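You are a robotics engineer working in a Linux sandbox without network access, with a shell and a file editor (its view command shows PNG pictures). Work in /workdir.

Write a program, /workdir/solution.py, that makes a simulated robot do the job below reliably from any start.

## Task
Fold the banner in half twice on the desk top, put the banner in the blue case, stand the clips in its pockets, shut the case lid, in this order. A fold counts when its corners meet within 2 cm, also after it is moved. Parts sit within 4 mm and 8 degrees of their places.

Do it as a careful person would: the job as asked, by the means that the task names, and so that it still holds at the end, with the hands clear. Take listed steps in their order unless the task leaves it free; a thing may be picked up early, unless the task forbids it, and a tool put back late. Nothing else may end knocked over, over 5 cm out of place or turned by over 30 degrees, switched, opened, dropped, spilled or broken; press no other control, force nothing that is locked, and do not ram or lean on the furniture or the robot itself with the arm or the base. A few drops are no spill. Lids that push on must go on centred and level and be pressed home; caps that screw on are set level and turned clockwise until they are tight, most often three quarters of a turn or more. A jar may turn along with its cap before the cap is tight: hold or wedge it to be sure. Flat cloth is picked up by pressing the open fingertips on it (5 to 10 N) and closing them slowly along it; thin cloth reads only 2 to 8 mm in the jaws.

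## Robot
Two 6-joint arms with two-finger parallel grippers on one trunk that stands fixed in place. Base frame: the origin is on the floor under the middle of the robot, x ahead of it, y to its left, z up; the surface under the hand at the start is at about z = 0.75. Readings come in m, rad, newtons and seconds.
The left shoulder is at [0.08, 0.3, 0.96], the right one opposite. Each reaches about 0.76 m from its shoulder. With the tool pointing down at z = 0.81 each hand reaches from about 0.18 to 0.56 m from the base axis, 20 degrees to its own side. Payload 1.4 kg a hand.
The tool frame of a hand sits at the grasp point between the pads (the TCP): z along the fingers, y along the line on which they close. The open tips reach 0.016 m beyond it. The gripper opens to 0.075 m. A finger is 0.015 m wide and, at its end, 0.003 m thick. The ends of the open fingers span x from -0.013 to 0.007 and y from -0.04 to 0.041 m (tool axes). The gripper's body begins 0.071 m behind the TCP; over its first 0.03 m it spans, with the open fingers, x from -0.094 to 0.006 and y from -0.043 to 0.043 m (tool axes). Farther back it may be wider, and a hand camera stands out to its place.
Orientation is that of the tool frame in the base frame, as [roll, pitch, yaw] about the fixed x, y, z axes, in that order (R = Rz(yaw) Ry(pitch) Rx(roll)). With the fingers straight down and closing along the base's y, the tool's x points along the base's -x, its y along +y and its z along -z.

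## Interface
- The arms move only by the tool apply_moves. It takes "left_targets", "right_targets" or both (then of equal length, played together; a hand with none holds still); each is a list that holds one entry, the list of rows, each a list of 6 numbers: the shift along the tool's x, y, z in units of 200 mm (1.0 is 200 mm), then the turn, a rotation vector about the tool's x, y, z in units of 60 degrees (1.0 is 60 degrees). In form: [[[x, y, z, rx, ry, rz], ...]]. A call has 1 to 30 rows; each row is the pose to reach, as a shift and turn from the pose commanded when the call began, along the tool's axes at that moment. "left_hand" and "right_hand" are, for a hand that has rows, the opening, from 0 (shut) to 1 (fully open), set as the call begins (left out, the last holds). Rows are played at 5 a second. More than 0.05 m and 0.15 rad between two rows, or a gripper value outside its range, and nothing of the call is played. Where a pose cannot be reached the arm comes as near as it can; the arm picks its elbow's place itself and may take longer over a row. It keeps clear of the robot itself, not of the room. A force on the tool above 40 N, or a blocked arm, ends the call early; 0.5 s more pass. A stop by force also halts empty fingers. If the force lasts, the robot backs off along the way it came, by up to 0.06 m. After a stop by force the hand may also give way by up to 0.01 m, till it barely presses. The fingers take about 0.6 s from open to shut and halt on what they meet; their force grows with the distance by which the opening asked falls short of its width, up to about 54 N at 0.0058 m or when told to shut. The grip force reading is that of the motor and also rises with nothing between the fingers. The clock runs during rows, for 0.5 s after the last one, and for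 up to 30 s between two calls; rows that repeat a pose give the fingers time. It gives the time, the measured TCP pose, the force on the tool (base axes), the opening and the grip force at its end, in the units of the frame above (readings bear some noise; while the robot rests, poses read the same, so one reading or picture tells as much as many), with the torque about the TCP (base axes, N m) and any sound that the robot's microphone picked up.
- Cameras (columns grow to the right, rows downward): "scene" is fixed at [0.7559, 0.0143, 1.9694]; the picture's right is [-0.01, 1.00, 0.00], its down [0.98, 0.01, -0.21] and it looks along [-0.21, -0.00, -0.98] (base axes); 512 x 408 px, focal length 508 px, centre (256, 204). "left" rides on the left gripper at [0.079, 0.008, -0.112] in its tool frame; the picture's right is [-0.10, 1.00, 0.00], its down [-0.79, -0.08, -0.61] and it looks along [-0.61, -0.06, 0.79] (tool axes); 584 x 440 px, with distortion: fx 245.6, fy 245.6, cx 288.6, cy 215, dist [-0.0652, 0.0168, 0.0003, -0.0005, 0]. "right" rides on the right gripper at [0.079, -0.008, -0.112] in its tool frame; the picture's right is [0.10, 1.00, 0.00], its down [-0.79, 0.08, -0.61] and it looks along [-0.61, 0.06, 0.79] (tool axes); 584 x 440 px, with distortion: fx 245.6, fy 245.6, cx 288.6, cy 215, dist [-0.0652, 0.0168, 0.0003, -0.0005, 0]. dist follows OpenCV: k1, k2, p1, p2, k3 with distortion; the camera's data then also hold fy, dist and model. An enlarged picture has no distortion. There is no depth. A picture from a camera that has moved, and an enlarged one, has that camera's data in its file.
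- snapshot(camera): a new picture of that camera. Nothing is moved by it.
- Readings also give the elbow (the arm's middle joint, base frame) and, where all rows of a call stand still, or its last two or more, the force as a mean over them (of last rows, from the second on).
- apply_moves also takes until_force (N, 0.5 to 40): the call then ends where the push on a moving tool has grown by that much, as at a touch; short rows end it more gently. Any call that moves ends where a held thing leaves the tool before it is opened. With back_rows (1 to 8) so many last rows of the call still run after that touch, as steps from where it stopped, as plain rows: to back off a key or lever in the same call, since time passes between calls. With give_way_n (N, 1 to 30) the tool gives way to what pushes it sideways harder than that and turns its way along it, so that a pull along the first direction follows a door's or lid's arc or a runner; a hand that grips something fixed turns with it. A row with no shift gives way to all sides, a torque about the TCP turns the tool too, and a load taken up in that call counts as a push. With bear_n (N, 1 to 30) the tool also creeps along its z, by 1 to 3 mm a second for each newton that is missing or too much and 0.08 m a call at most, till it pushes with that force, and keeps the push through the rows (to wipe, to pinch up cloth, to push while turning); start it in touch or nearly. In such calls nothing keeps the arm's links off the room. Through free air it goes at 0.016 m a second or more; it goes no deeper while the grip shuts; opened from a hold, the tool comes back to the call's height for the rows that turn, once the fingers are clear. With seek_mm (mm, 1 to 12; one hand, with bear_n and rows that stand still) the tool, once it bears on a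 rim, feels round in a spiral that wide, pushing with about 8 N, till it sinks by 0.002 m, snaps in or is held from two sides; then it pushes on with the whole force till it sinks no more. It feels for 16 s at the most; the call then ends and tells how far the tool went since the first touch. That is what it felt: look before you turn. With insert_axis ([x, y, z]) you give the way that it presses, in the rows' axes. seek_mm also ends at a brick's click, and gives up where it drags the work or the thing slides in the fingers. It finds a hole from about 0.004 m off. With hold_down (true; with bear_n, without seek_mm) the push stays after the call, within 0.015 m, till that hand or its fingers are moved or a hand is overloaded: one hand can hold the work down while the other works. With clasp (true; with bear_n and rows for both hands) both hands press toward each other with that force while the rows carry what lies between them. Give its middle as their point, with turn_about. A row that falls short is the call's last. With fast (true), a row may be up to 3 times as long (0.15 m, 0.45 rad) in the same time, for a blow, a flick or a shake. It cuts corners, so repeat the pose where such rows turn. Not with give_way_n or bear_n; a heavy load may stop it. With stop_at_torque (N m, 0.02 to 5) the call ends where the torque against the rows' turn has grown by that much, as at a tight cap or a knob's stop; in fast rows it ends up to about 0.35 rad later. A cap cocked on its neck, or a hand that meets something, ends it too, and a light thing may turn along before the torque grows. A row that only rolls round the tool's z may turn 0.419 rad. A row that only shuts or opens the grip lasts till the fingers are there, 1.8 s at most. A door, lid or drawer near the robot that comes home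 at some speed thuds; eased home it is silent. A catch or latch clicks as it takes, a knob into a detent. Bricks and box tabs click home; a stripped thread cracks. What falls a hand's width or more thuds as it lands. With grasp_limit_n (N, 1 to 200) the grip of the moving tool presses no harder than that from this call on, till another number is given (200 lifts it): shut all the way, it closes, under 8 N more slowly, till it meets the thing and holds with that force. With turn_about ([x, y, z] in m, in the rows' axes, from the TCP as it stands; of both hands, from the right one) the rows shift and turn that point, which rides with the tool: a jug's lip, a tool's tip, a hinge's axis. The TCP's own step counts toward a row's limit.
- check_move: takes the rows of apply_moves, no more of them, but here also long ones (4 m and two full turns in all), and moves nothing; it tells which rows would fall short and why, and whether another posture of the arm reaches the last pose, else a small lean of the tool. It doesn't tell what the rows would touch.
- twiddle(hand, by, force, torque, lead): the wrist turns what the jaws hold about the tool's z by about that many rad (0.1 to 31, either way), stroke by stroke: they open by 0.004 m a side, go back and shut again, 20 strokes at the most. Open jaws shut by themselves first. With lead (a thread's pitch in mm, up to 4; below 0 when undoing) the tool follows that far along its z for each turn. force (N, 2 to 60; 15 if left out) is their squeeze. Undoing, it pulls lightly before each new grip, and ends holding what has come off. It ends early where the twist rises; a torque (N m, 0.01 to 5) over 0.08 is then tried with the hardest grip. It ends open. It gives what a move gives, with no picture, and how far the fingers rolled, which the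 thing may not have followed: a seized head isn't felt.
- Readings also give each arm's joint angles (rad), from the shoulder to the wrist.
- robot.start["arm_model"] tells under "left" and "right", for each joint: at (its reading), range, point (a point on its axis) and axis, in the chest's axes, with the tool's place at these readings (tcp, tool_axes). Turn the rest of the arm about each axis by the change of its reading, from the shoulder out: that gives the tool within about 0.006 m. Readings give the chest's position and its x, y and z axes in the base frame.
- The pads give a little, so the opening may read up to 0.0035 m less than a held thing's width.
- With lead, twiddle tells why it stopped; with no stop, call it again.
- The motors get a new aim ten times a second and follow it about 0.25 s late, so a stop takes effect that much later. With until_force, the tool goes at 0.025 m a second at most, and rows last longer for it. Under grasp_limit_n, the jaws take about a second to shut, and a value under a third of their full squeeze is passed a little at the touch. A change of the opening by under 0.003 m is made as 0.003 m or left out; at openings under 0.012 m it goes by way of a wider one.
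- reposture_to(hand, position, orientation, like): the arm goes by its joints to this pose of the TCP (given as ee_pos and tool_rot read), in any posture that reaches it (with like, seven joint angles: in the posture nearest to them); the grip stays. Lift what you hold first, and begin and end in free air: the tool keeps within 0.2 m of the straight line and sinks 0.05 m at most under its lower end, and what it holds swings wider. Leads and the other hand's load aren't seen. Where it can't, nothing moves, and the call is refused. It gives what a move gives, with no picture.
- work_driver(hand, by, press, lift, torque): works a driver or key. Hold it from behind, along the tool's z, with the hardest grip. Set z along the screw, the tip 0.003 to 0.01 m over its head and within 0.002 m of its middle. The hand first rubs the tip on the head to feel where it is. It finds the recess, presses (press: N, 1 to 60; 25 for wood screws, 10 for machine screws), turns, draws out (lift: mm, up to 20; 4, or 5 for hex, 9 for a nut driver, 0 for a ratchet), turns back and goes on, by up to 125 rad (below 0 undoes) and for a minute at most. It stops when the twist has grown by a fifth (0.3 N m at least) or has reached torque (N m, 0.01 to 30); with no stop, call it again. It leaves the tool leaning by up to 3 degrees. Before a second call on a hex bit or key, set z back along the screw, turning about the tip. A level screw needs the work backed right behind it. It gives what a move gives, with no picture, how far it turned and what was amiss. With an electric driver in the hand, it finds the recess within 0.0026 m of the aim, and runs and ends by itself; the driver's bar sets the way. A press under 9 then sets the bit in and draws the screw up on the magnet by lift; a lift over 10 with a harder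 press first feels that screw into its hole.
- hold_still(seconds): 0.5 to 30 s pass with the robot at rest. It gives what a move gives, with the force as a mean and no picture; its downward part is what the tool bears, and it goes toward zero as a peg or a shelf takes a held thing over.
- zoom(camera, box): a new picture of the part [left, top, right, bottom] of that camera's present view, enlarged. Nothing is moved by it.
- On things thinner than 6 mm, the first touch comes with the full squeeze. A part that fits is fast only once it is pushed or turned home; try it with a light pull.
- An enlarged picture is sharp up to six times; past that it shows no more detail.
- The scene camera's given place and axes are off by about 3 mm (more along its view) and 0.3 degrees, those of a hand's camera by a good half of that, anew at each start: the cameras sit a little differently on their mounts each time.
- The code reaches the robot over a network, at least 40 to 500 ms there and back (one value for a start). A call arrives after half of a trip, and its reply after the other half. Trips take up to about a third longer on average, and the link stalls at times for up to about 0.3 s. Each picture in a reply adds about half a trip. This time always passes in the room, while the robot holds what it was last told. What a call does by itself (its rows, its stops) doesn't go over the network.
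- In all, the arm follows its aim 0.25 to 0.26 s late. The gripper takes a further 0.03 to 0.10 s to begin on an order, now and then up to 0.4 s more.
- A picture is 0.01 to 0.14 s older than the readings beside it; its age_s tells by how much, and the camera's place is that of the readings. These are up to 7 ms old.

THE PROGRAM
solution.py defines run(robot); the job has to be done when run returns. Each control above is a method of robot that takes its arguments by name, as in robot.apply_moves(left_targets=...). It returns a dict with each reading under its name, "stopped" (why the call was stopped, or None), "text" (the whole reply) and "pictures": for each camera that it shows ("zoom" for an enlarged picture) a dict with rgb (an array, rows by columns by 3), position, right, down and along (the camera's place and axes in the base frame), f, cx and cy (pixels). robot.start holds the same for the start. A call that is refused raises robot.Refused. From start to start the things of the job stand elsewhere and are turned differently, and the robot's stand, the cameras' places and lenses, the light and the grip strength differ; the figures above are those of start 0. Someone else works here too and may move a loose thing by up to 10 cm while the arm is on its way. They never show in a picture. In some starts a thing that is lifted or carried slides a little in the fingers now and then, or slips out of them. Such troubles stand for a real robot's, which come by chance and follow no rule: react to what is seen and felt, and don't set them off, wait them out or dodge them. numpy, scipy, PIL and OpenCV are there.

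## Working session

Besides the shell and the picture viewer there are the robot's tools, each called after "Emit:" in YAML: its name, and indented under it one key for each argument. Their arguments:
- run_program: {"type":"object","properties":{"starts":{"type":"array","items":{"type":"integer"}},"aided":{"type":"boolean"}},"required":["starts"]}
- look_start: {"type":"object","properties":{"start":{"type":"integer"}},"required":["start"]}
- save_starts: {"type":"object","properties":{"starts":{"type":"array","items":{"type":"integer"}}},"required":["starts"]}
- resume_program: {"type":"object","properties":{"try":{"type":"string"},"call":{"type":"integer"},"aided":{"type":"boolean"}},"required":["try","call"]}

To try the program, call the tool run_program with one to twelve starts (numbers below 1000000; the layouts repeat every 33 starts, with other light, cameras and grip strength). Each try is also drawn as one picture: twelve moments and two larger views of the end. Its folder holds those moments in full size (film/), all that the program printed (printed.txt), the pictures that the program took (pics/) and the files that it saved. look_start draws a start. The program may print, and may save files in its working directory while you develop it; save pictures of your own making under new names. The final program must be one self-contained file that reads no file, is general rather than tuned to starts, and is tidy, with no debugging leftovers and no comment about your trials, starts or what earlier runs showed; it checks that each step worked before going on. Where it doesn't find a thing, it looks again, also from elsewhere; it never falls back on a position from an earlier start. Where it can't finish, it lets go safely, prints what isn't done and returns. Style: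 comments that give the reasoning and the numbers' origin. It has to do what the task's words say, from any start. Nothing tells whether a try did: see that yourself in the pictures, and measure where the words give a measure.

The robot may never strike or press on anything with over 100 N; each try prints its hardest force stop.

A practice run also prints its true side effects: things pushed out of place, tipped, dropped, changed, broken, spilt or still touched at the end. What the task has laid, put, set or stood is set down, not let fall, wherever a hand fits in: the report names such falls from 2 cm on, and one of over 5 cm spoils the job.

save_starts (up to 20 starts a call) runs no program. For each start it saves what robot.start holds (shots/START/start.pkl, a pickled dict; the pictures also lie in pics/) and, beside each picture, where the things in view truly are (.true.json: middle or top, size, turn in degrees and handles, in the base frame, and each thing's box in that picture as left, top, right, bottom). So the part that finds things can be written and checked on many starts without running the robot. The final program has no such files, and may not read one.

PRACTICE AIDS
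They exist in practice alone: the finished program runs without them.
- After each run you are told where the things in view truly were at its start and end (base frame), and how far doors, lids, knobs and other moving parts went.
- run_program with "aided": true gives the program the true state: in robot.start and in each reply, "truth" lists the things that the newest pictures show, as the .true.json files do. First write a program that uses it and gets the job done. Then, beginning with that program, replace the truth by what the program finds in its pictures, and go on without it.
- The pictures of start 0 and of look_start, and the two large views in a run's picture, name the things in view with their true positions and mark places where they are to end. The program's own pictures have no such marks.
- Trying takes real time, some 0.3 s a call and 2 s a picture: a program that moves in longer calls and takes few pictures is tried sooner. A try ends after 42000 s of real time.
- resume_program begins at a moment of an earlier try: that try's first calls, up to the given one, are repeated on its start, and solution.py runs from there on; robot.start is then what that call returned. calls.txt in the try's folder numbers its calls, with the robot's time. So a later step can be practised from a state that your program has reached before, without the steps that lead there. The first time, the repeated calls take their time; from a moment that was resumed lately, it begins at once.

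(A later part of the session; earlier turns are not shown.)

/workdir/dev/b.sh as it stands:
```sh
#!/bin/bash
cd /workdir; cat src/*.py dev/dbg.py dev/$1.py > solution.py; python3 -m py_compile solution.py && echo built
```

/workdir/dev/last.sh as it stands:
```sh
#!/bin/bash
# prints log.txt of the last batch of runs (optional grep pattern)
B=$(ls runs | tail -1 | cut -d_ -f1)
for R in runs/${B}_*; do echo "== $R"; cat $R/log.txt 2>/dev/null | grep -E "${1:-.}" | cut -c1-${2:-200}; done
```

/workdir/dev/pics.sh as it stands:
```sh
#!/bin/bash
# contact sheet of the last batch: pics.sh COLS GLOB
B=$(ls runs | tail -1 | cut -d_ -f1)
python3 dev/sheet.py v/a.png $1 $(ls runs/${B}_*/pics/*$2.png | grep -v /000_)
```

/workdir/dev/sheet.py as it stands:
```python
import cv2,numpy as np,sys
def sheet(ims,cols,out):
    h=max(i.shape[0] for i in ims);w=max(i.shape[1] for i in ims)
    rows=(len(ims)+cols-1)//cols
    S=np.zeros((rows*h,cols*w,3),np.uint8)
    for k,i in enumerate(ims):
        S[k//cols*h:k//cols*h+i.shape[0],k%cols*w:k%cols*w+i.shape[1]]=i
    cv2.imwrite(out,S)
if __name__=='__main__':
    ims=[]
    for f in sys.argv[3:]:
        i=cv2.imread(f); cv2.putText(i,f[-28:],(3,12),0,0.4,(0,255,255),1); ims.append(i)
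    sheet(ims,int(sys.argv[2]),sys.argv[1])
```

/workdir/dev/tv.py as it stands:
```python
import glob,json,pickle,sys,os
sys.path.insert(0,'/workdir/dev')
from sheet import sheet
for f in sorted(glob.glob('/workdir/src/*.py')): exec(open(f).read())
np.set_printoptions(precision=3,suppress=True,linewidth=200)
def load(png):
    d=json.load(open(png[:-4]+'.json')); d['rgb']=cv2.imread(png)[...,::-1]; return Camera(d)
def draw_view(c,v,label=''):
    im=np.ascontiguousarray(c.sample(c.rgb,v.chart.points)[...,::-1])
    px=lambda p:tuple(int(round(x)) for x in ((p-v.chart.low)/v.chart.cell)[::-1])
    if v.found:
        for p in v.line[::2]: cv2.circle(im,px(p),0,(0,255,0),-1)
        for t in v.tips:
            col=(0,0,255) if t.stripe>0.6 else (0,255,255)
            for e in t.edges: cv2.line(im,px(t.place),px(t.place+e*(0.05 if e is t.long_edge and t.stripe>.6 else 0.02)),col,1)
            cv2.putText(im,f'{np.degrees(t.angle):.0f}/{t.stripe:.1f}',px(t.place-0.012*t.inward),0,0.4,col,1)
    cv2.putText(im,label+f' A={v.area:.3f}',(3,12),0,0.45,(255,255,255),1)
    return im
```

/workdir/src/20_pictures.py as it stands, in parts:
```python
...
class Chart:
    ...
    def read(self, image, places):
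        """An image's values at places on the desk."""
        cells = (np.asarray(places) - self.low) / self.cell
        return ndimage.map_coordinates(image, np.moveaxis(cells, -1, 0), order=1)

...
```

Emit:
run_program:
  starts: [2,7,13,15,17,23]
  aided: true

```text
start 2: the program crashed; ended at 23 s after 8 calls; force stops 0; side effects: none; picture: runs/009_start2/film.png
truly, at the start (base frame, m): banner middle [0.403, 0.177, 0.772], its own corners [[0.264, 0.204, 0.766], [0.35, 0.17, 0.751], [0.477, 0.211, 0.751], [0.357, 0.166, 0.805]], 22% lying open; desk top top [0.485, 0.06, 0.75], turned -90.0 degrees; banner case top [0.416, -0.265, 0.754], turned -90.0 degrees; orange banner clip middle [0.333, 0.458, 0.765], turned 155.0 degrees; orange banner clip middle [0.248, 0.49, 0.765], turned 132.0 degrees; orange banner clip middle [0.393, 0.419, 0.765], turned -73.0 degrees; orange banner clip middle [0.65, 0.471, 0.765], turned 80.0 degrees; case lid middle [0.551, -0.265, 0.924], turned to 105.0 degrees (shut 0.0, open 105.0); blue case middle [0.385, -0.265, 0.772], turned -90.0 degrees; sheet of paper middle [0.37, 0.872, 0.75], its own corners [[0.483, 1.015, 0.75], [0.273, 1.026, 0.75], [0.257, 0.729, 0.75], [0.467, 0.718, 0.75]], 100% lying open; sheet of paper middle [0.455, 0.903, 0.751], its own corners [[0.61, 0.809, 0.75], [0.596, 1.018, 0.75], [0.3, 0.997, 0.751], [0.314, 0.788, 0.751]], 100% lying open
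truly, at the end (base frame, m): banner middle [0.404, 0.178, 0.769], its own corners [[0.289, 0.168, 0.753], [0.345, 0.172, 0.751], [0.477, 0.211, 0.751], [0.365, 0.168, 0.804]], 23% lying open; desk top top [0.485, 0.06, 0.75], turned -90.0 degrees; banner case top [0.416, -0.265, 0.754], turned -90.0 degrees; orange banner clip middle [0.333, 0.458, 0.765], turned 155.0 degrees; orange banner clip middle [0.248, 0.49, 0.765], turned 132.0 degrees; orange banner clip middle [0.393, 0.419, 0.765], turned -73.0 degrees; orange banner clip middle [0.65, 0.471, 0.765], turned 80.0 degrees; case lid middle [0.551, -0.265, 0.924], turned to 105.0 degrees (shut 0.0, open 105.0); blue case middle [0.385, -0.265, 0.772], turned -90.0 degrees; place card middle [0.3, -0.79, 0.751], turned -85.0 degrees
truly, parts that move: case lid turns from 0 (shut) to 105 (open) degrees: 105 at the start, 105 to 105 on the way, 105 at the end
Traceback (most recent call last):
  File "solution.py", line 434, in run
    pinch(a,{o:(C[2]+0.028*d,bearing(d))})
    ~~~~~^^^^^^^^^^^^^^^^^^^^^^^^^^^^^^^^^
  File "solution.py", line 409, in pinch
    c,yaw,tilt=level_jaws(h,at(xy,TIP),cl); R[h]=tool(yaw,tilt); Y[h]=yaw; log('pinch',h,xy.round(3),'yaw',round(np.degrees(yaw)),'tilt',round(tilt,2))
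    ^^^^^^^^^^
TypeError: cannot unpack non-iterable NoneType object

start 7: the program ran to its end; ended at 39 s after 22 calls; force stops 0; side effects: none; picture: runs/009_start7/film.png
truly, at the start (base frame, m): banner middle [0.59, 0.12, 0.768], its own corners [[0.455, 0.172, 0.764], [0.521, 0.113, 0.752], [0.703, 0.124, 0.751], [0.7, 0.203, 0.751]], 29% lying open; desk top top [0.535, 0.01, 0.75], turned -90.0 degrees; banner case top [0.466, -0.315, 0.754], turned -90.0 degrees; orange banner clip middle [0.304, 0.394, 0.765], turned 3.0 degrees; orange banner clip middle [0.606, 0.417, 0.765], turned -67.0 degrees; orange banner clip middle [0.298, 0.315, 0.765], turned -77.0 degrees; orange banner clip middle [0.426, 0.386, 0.765], turned 152.0 degrees; case lid middle [0.601, -0.315, 0.924], turned to 105.0 degrees (shut 0.0, open 105.0); blue case middle [0.435, -0.315, 0.772], turned -90.0 degrees
truly, at the end (base frame, m): banner middle [0.517, 0.062, 0.753], its own corners [[0.547, 0.29, 0.751], [0.388, 0.129, 0.751], [0.563, -0.187, 0.763], [0.424, -0.008, 0.751]], 58% lying open; desk top top [0.535, 0.01, 0.75], turned -90.0 degrees; banner case top [0.466, -0.315, 0.754], turned -90.0 degrees; orange banner clip middle [0.304, 0.394, 0.765], turned 3.0 degrees; orange banner clip middle [0.606, 0.417, 0.765], turned -67.0 degrees; orange banner clip middle [0.298, 0.315, 0.765], turned -77.0 degrees; orange banner clip middle [0.426, 0.386, 0.765], turned 152.0 degrees; case lid middle [0.601, -0.315, 0.924], turned to 105.0 degrees (shut 0.0, open 105.0); blue case middle [0.435, -0.315, 0.772], turned -90.0 degrees
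truly, parts that move: case lid turns from 0 (shut) to 105 (open) degrees: 105 at the start, 105 to 105 on the way, 105 at the end; right cable flap turns from 0 (shut) to 100 (open) degrees: -0 at the start, -0 to -0 on the way, -0 at the end

start 13: the program ran to its end; ended at 44 s after 22 calls; force stops 0; side effects: none; picture: runs/009_start13/film.png
truly, at the start (base frame, m): banner middle [0.577, 0.269, 0.772], its own corners [[0.463, 0.358, 0.768], [0.511, 0.295, 0.751], [0.641, 0.271, 0.751], [0.55, 0.27, 0.801]], 23% lying open; desk top top [0.535, 0.21, 0.75], turned -90.0 degrees; banner case top [0.466, -0.115, 0.754], turned -90.0 degrees; orange banner clip middle [0.415, 0.672, 0.765], turned 101.0 degrees; orange banner clip middle [0.465, 0.528, 0.765], turned 62.0 degrees; orange banner clip middle [0.305, 0.642, 0.765], turned 136.0 degrees; orange banner clip middle [0.424, 0.595, 0.765], turned -1.0 degrees; case lid middle [0.601, -0.115, 0.924], turned to 105.0 degrees (shut 0.0, open 105.0); blue case middle [0.435, -0.115, 0.772], turned -90.0 degrees; place card middle [0.35, -0.64, 0.751], turned -85.0 degrees
truly, at the end (base frame, m): banner middle [0.435, 0.422, 0.762], its own corners [[0.517, 0.44, 0.767], [0.356, 0.497, 0.78], [0.341, 0.24, 0.754], [0.382, 0.333, 0.751]], 34% lying open; desk top top [0.535, 0.21, 0.75], turned -90.0 degrees; banner case top [0.465, -0.115, 0.754], turned -90.0 degrees; orange banner clip middle [0.415, 0.672, 0.765], turned 101.0 degrees; orange banner clip middle [0.465, 0.528, 0.765], turned 62.0 degrees; orange banner clip middle [0.305, 0.642, 0.765], turned 136.0 degrees; orange banner clip middle [0.424, 0.595, 0.765], turned -1.0 degrees; case lid middle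 [0.601, -0.115, 0.924], turned to 105.0 degrees (shut 0.0, open 105.0); place card middle [0.35, -0.64, 0.751], turned -85.0 degrees
truly, parts that move: case lid turns from 0 (shut) to 105 (open) degrees: 105 at the start, 105 to 105 on the way, 105 at the end; right cable flap turns from 0 (shut) to 100 (open) degrees: -0 at the start, -0 to -0 on the way, -0 at the end

start 15: the program ran to its end; ended at 38 s after 22 calls; force stops 0; side effects: none; picture: runs/009_start15/film.png
truly, at the start (base frame, m): banner middle [0.528, 0.272, 0.769], its own corners [[0.409, 0.361, 0.765], [0.458, 0.282, 0.752], [0.611, 0.252, 0.751], [0.631, 0.302, 0.751]], 26% lying open; desk top top [0.535, 0.16, 0.75], turned -90.0 degrees; banner case top [0.466, -0.165, 0.754], turned -90.0 degrees; orange banner clip middle [0.519, 0.491, 0.765], turned -46.0 degrees; orange banner clip middle [0.35, 0.499, 0.765], turned 120.0 degrees; orange banner clip middle [0.652, 0.567, 0.765], turned -68.0 degrees; orange banner clip middle [0.354, 0.616, 0.765], turned 48.0 degrees; case lid middle [0.601, -0.165, 0.924], turned to 105.0 degrees (shut 0.0, open 105.0); blue case middle [0.435, -0.165, 0.772], turned -90.0 degrees; place card middle [0.35, -0.69, 0.751], turned -85.0 degrees; sheet of paper middle [0.42, 0.972, 0.75], its own corners [[0.533, 1.115, 0.75], [0.323, 1.126, 0.75], [0.307, 0.829, 0.75], [0.517, 0.818, 0.75]], 100% lying open
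truly, at the end (base frame, m): banner middle [0.387, 0.28, 0.761], its own corners [[0.402, 0.47, 0.751], [0.328, 0.392, 0.751], [0.329, 0.106, 0.751], [0.456, 0.121, 0.751]], 34% lying open; desk top top [0.535, 0.16, 0.75], turned -90.0 degrees; banner case top [0.466, -0.165, 0.754], turned -90.0 degrees; orange banner clip middle [0.519, 0.491, 0.765], turned -46.0 degrees; orange banner clip middle [0.35, 0.499, 0.765], turned 120.0 degrees; orange banner clip middle [0.652, 0.567, 0.765], turned -68.0 degrees; orange banner clip middle [0.354, 0.616, 0.765], turned 48.0 degrees; case lid middle [0.601, -0.165, 0.924], turned to 105.0 degrees (shut 0.0, open 105.0); place card middle [0.35, -0.69, 0.751], turned -85.0 degrees; blue case middle [0.435, -0.165, 0.772], turned -90.0 degrees
truly, parts that move: case lid turns from 0 (shut) to 105 (open) degrees: 105 at the start, 105 to 105 on the way, 105 at the end; right cable flap turns from 0 (shut) to 100 (open) degrees: -0 at the start, -0 to -0 on the way, -0 at the end

start 17: the program ran to its end; ended at 40 s after 23 calls; force stops 0; side effects: none; picture: runs/009_start17/film.png
truly, at the start (base frame, m): banner middle [0.473, -0.062, 0.767], its own corners [[0.359, 0.042, 0.765], [0.396, -0.042, 0.752], [0.55, -0.094, 0.751], [0.605, 0.002, 0.751]], 32% lying open; desk top top [0.535, -0.19, 0.75], turned -90.0 degrees; banner case top [0.466, -0.515, 0.754], turned -90.0 degrees; orange banner clip middle [0.312, 0.105, 0.765], turned 25.0 degrees; orange banner clip middle [0.349, 0.289, 0.765], turned 149.0 degrees; orange banner clip middle [0.544, 0.289, 0.765], turned 135.0 degrees; orange banner clip middle [0.513, 0.181, 0.765], turned 71.0 degrees; case lid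 middle [0.601, -0.515, 0.924], turned to 105.0 degrees (shut 0.0, open 105.0); blue case middle [0.435, -0.515, 0.772], turned -90.0 degrees; sheet of paper middle [0.42, 0.622, 0.75], its own corners [[0.533, 0.765, 0.75], [0.323, 0.776, 0.75], [0.307, 0.479, 0.75], [0.517, 0.468, 0.75]], 100% lying open; sheet of paper middle [0.505, 0.653, 0.751], its own corners [[0.66, 0.559, 0.75], [0.646, 0.768, 0.75], [0.35, 0.747, 0.751], [0.364, 0.538, 0.751]], 100% lying open; wipes canister middle [0.795, 0.492, 0.963], turned 57.0 degrees
truly, at the end (base frame, m): banner middle [0.512, -0.179, 0.756], its own corners [[0.587, 0.055, 0.751], [0.346, -0.062, 0.751], [0.463, -0.352, 0.767], [0.499, -0.269, 0.751]], 59% lying open; desk top top [0.535, -0.19, 0.75], turned -90.0 degrees; banner case top [0.485, -0.502, 0.754], turned -98.0 degrees; orange banner clip middle [0.312, 0.105, 0.765], turned 25.0 degrees; orange banner clip middle [0.349, 0.289, 0.765], turned 149.0 degrees; orange banner clip middle [0.544, 0.289, 0.765], turned 135.0 degrees; orange banner clip middle [0.513, 0.181, 0.765], turned 71.0 degrees; case lid middle [0.62, -0.522, 0.924], turned to 105.0 degrees (shut 0.0, open 105.0); blue case middle [0.455, -0.498, 0.772], turned -98.0 degrees; sheet of paper middle [0.42, 0.622, 0.75], its own corners [[0.533, 0.765, 0.75], [0.323, 0.776, 0.75], [0.307, 0.479, 0.75], [0.517, 0.468, 0.75]], 100% lying open; sheet of paper middle [0.505, 0.653, 0.751], its own corners [[0.66, 0.559, 0.75], [0.646, 0.768, 0.75], [0.35, 0.747, 0.751], [0.364, 0.538, 0.751]], 100% lying open
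truly, parts that move: case lid turns from 0 (shut) to 105 (open) degrees: 105 at the start, 105 to 105 on the way, 105 at the end; right cable flap turns from 0 (shut) to 100 (open) degrees: -0 at the start, -0 to -0 on the way, -0 at the end

start 23: the program ran to its end; ended at 37 s after 22 calls; force stops 0; side effects: none; picture: runs/009_start23/film.png
truly, at the start (base frame, m): banner middle [0.472, 0.087, 0.769], its own corners [[0.359, 0.181, 0.765], [0.402, 0.106, 0.752], [0.542, 0.082, 0.751], [0.584, 0.118, 0.751]], 28% lying open; desk top top [0.485, 0.06, 0.75], turned -90.0 degrees; banner case top [0.416, -0.265, 0.754], turned -90.0 degrees; orange banner clip middle [0.275, 0.351, 0.765], turned -167.0 degrees; orange banner clip middle [0.568, 0.34, 0.765], turned 177.0 degrees; orange banner clip middle [0.278, 0.481, 0.765], turned 114.0 degrees; orange banner clip middle [0.707, 0.352, 0.765], turned 41.0 degrees; case lid middle [0.551, -0.265, 0.924], turned to 105.0 degrees (shut 0.0, open 105.0); blue case middle [0.385, -0.265, 0.772], turned -90.0 degrees; sheet of paper middle [0.37, 0.872, 0.75], its own corners [[0.483, 1.015, 0.75], [0.273, 1.026, 0.75], [0.257, 0.729, 0.75], [0.467, 0.718, 0.75]], 100% lying open; sheet of paper middle [0.455, 0.903, 0.751], its own corners [[0.61, 0.809, 0.75], [0.596, 1.018, 0.75], [0.3, 0.997, 0.751], [0.314, 0.788, 0.751]], 100% lying open
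truly, at the end (base frame, m): banner middle [0.483, 0.131, 0.758], its own corners [[0.454, 0.297, 0.784], [0.378, 0.286, 0.751], [0.428, -0.104, 0.754], [0.38, 0.042, 0.751]], 48% lying open; desk top top [0.485, 0.06, 0.75], turned -90.0 degrees; banner case top [0.416, -0.265, 0.754], turned -90.0 degrees; orange banner clip middle [0.275, 0.351, 0.765], turned -167.0 degrees; orange banner clip middle [0.568, 0.34, 0.765], turned 177.0 degrees; orange banner clip middle [0.278, 0.481, 0.765], turned 114.0 degrees; orange banner clip middle [0.707, 0.352, 0.765], turned 41.0 degrees; case lid middle [0.551, -0.265, 0.924], turned to 105.0 degrees (shut 0.0, open 105.0); blue case middle [0.385, -0.265, 0.772], turned -90.0 degrees; place card middle [0.3, -0.79, 0.751], turned -85.0 degrees
truly, parts that move: case lid turns from 0 (shut) to 105 (open) degrees: 105 at the start, 105 to 105 on the way, 105 at the end; right cable flap turns from 0 (shut) to 100 (open) degrees: -0 at the start, -0 to -0 on the way, -0 at the end
```

```bash
cd /workdir && dev/last.sh 'pinch|shut|up |span|ban|stopp' 170; dev/pics.sh 6 _zoom
```

```text
== runs/009_start13
[0.0|0]   ban  [[0.463, 0.358, 0.768], [0.511, 0.295, 0.751], [0.641, 0.271, 0.751], [0.55, 0.27, 0.801]] 0.23 0.83 [81, 132, 103, 128]
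[1.7|4] pinch left [0.478 0.338] yaw 37 tilt 0.0
[9.6|65] shut l [0.484 0.337 0.767] err [ 7 -3 19] [-1 -2  0] F [0.9, -1.0, 8.4] gap 0.0017 
[10.8|76] up l [0.479 0.336 0.808] err [  0  -2 -12] [ 0  0 -1] F [0.8, 0.2, -1.8] gap 0.0017 
[16.4|126]   ban kite [[0.365, 0.476, 0.903], [0.405, 0.453, 0.752], [0.347, 0.167, 0.751], [0.388, 0.243, 0.755]] 0.32 0.93 [157, 291, 86, 276]
[16.4|126] pinch right [0.349 0.195] yaw 7 tilt 0.6
[28.4|221] shut r [0.355 0.202 0.771] err [ 4  8 23] [ 2 -2  0] F [-0.2, -1.0, 4.7] gap 0.0 
[29.8|232] up r [0.349 0.191 0.801] err [  1  -4 -19] [-2  0  0] F [1.0, 1.2, -2.0] gap 0.0 
[33.3|256] span 0.3720669429014085
[34.5|265] span 0.39962479903029036
[35.5|271] span 0.42288817670868967
[35.5|274]   ban taut [[0.307, 0.452, 1.002], [0.328, 0.518, 0.784], [0.35, 0.229, 0.751], [0.377, 0.323, 0.753]] 0.27 1.03 [228, 291, 97, 289]
[43.0|324]   ban laid [[0.517, 0.44, 0.767], [0.356, 0.497, 0.78], [0.341, 0.24, 0.754], [0.382, 0.333, 0.751]] 0.34 0.794 [171, 258, 101, 173]
== runs/009_start15
[0.0|0]   ban  [[0.409, 0.361, 0.765], [0.458, 0.282, 0.752], [0.611, 0.252, 0.751], [0.631, 0.302, 0.751]] 0.26 0.811 [93, 155, 53, 230]
[1.6|4] pinch left [0.422 0.34 ] yaw 32 tilt 0.0
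[8.5|51] shut l [0.428 0.337 0.766] err [ 7 -3 18] [-1 -2 -1] F [-4.0, -2.3, 7.8] gap 0.0008 
[9.6|61] up l [0.423 0.338 0.812] err [ 1 -2 -8] [-1  0 -1] F [0.3, -0.9, -0.5] gap 0.0008 
[15.3|108] dragged l [0.38  0.434 0.928] err [0 0 0] [0 0 0] F [0.9, -1.4, 0.6] gap 0.0 stopped in row 24 (left hand): the held thing left the tool; the commanded pose is
[15.3|110]   ban kite [[0.402, 0.47, 0.751], [0.328, 0.392, 0.751], [0.33, 0.103, 0.756], [0.457, 0.121, 0.751]] 0.34 0.809 [107, 289, 128, 353]
[15.3|110] pinch right [0.335 0.13 ] yaw -11 tilt 0.1
[23.1|151] shut r [0.334 0.115 0.767] err [  7 -16  19] [-3  1  0] F [3.2, 1.1, 8.7] gap 0.0 
[24.2|159] up r [0.347 0.131 0.805] err [ 12   1 -15] [ 0 -1  0] F [1.2, 1.2, -1.2] gap 0.0 
[27.7|168] span 0.37362768901675364
[28.6|171] span 0.4042118875045611
[29.6|173] span 0.4270204093483121
[29.6|174]   ban taut [[0.402, 0.47, 0.751], [0.328, 0.392, 0.751], [0.329, 0.106, 0.751], [0.456, 0.121, 0.751]] 0.34 0.809 [107, 286, 127, 353]
[37.3|192]   ban laid [[0.402, 0.47, 0.751], [0.328, 0.392, 0.751], [0.329, 0.106, 0.751], [0.456, 0.121, 0.751]] 0.34 0.809 [107, 286, 127, 353]
== runs/009_start17
[0.0|0]   ban  [[0.359, 0.042, 0.765], [0.396, -0.042, 0.752], [0.55, -0.094, 0.751], [0.605, 0.002, 0.751]] 0.32 0.807 [92, 162, 110, 249]
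[1.6|4] pinch left [0.369 0.019] yaw 24 tilt 0.0
[9.6|54] shut l [0.373 0.016 0.767] err [ 2 -6 19] [-1  0  0] F [0.6, -0.5, 7.9] gap 0.0018 
[10.7|63] up l [0.368 0.02  0.811] err [-1  0 -9] [0 0 0] F [-0.8, -0.2, -1.0] gap 0.0018 
[18.4|124]   ban kite [[0.393, 0.081, 0.935], [0.441, -0.015, 0.751], [0.383, -0.31, 0.751], [0.414, -0.12, 0.751]] 0.36 0.935 [213, 300, 192, 273]
[18.4|124] pinch right [ 0.384 -0.282] yaw -1 tilt 0.0
[26.6|184] shut r [ 0.387 -0.285  0.767] err [ 3 -1 19] [-1  0  0] F [-2.6, -0.2, 11.5] gap 0.002 
[27.7|193] up r [ 0.388 -0.283  0.814] err [ 5 -1 -7] [ 0 -1  0] F [0.3, -0.7, 0.2] gap 0.0018 
[30.7|216] span 0.3722705064868824
[31.6|223] span 0.39962038236306213
[32.6|229] span 0.4086597729162977
[32.6|231]   ban taut [[0.332, 0.045, 1.033], [0.348, -0.077, 0.78], [0.284, -0.405, 0.98], [0.369, -0.284, 0.877]] 0.19 1.033 [281, 389, 180, 365]
[39.5|274]   ban laid [[0.587, 0.055, 0.751], [0.346, -0.062, 0.751], [0.463, -0.352, 0.767], [0.499, -0.269, 0.751]] 0.59 0.783 [267, 313, 91, 335]
== runs/009_start2
[0.0|0]   ban  [[0.264, 0.204, 0.766], [0.35, 0.17, 0.751], [0.477, 0.211, 0.751], [0.357, 0.166, 0.805]] 0.22 0.83 [93, 133, 139, 107]
[1.8|4] pinch left [0.287 0.195] yaw -112 tilt 0.0
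[13.8|76] shut l [0.302 0.192 0.765] err [12 -4 17] [ 0 -3  0] F [-4.4, -0.6, 18.0] gap 0.0 
[15.4|86] up l [0.285 0.199 0.818] err [0 0 0] [0 0 0] F [-1.6, -0.4, -2.4] gap 0.0 stopped in row 2 (left hand): the held thing left the tool; the commanded pose is now 
[22.3|103]   ban kite [[0.289, 0.168, 0.753], [0.345, 0.172, 0.751], [0.477, 0.211, 0.751], [0.365, 0.168, 0.804]] 0.23 0.83 [56, 137, 131, 91]
== runs/009_start23
[0.0|0]   ban  [[0.359, 0.181, 0.765], [0.402, 0.106, 0.752], [0.542, 0.082, 0.751], [0.584, 0.118, 0.751]] 0.28 0.809 [87, 142, 55, 234]
[1.6|4] pinch left [0.371 0.159] yaw 30 tilt 0.0
[8.9|55] shut l [0.376 0.152 0.768] err [ 5 -8 20] [-2 -1  0] F [-0.7, 0.3, 11.1] gap 0.0025 
[10.0|65] up l [0.372 0.158 0.813] err [ 1 -1 -7] [-1  0  0] F [-0.4, -0.1, -1.5] gap 0.0025 
[15.7|121]   ban kite [[0.306, 0.331, 0.913], [0.32, 0.314, 0.771], [0.319, 0.06, 0.751], [0.372, 0.216, 0.751]] 0.22 0.946 [143, 254, 164, 209]
[15.7|121] pinch right [0.318 0.088] yaw 3 tilt 0.0
[24.4|201] shut r [0.319 0.094 0.77 ] err [ 0 11 22] [2 0 0] F [-0.3, 1.0, 6.9] gap 0.0019 
[25.5|213] up r [0.315 0.087 0.803] err [ -3  -1 -17] [-1  1  0] F [0.0, 0.7, -2.6] gap 0.0019 
[28.4|238] span 0.36254133557430385
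[29.5|248] span 0.3745487284720107
[30.4|256] span 0.37993658681416825
[30.4|258]   ban taut [[0.247, 0.291, 0.999], [0.293, 0.267, 0.861], [0.239, -0.102, 0.956], [0.334, 0.039, 0.858]] 0.2 1.037 [147, 384, 196, 301]
[36.8|304]   ban laid [[0.454, 0.297, 0.784], [0.378, 0.286, 0.751], [0.428, -0.104, 0.754], [0.38, 0.042, 0.751]] 0.48 0.793 [83, 393, 153, 267]
== runs/009_start7
[0.0|0]   ban  [[0.455, 0.172, 0.764], [0.521, 0.113, 0.752], [0.703, 0.124, 0.751], [0.7, 0.203, 0.751]] 0.29 0.808 [89, 182, 79, 247]
[1.7|4] pinch left [0.474 0.155] yaw 48 tilt 0.0
[9.4|64] shut l [0.481 0.151 0.768] err [ 7 -9 20] [-2 -2  0] F [-2.7, -0.8, 6.4] gap 0.0112 
[10.5|76] up l [0.472 0.154 0.807] err [ -2  -2 -13] [-1  1  0] F [-0.1, 0.5, -1.6] gap 0.0112 
[16.9|124]   ban kite [[0.366, 0.296, 0.895], [0.435, 0.202, 0.753], [0.376, -0.059, 0.752], [0.427, 0.13, 0.751]] 0.26 0.947 [183, 267, 195, 228]
[16.9|124] pinch right [ 0.375 -0.031] yaw 2 tilt 0.0
[25.3|184] shut r [ 0.376 -0.028  0.768] err [ 4  5 19] [1 0 1] F [2.3, 1.6, 8.0] gap 0.0013 
[26.5|193] up r [ 0.376 -0.029  0.811] err [ 1  2 -9] [1 0 0] F [0.2, 0.4, -1.4] gap 0.0013 
[29.7|217] span 0.37650448868506203
[30.7|223] span 0.4040066583609731
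[31.7|230] span 0.4161004926697396
[31.7|232]   ban taut [[0.313, 0.269, 0.986], [0.357, 0.134, 0.797], [0.349, -0.173, 0.997], [0.368, 0.003, 0.842]] 0.15 1.039 [236, 366, 235, 307]
[39.0|280]   ban laid [[0.547, 0.29, 0.751], [0.388, 0.129, 0.751], [0.563, -0.187, 0.763], [0.424, -0.008, 0.751]] 0.58 0.77 [226, 361, 226, 322]
```

View /workdir/v/a.png

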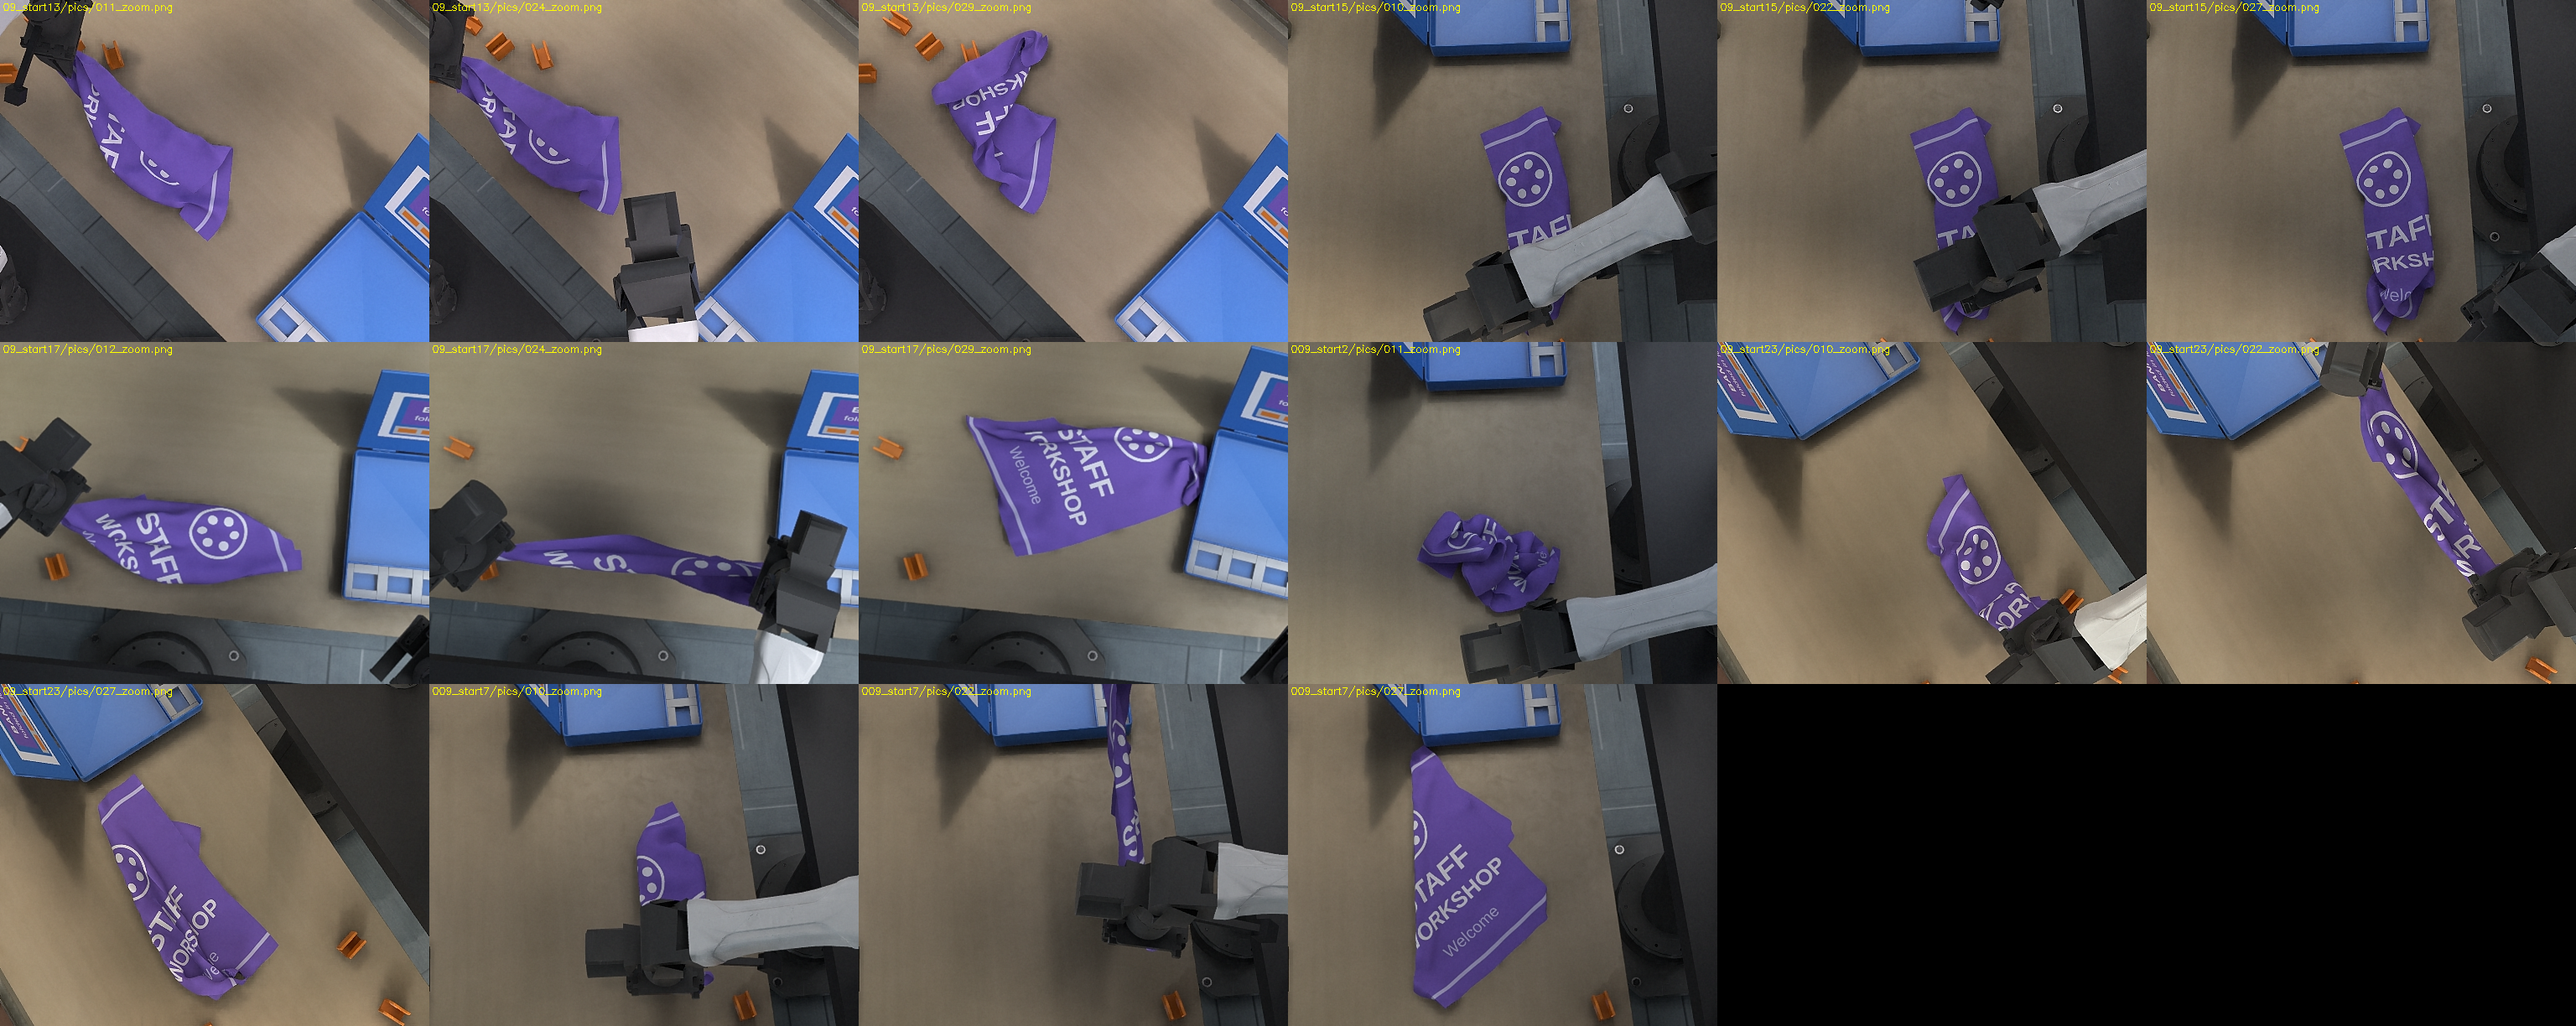

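```bash
cd /workdir && python3 - <<'E'
exec(open('dev/tv.py').read())
import os
os.makedirs('v/d',exist_ok=True)
fs=[]
for s in(3,9):
    D=pickle.load(open(f'runs/008_start{s}/D.pkl','rb'))
    for i,d in enumerate([d for d in D if d['pics']]):
        f=f'v/d/{s}_{i}.png'; cv2.imwrite(f,d['pics']['right']['rgb'][...,::-1]); fs.append(f)
os.system('python3 dev/sheet.py v/a.png 4 '+' '.join(fs[:8]))
E
ls runs/004_start0/pics; python3 dev/sheet.py v/b.png 3 runs/004_start0/pics/00[345]_zoom.png
```

```text
000_left.json
000_left.png
000_right.json
000_right.png
000_scene.json
000_scene.png
002_zoom.json
002_zoom.png
003_zoom.json
003_zoom.png
004_zoom.json
004_zoom.png
005_zoom.json
005_zoom.png
008_right.json
008_right.png
009_left.json
009_left.png
010_zoom.json
010_zoom.png
```

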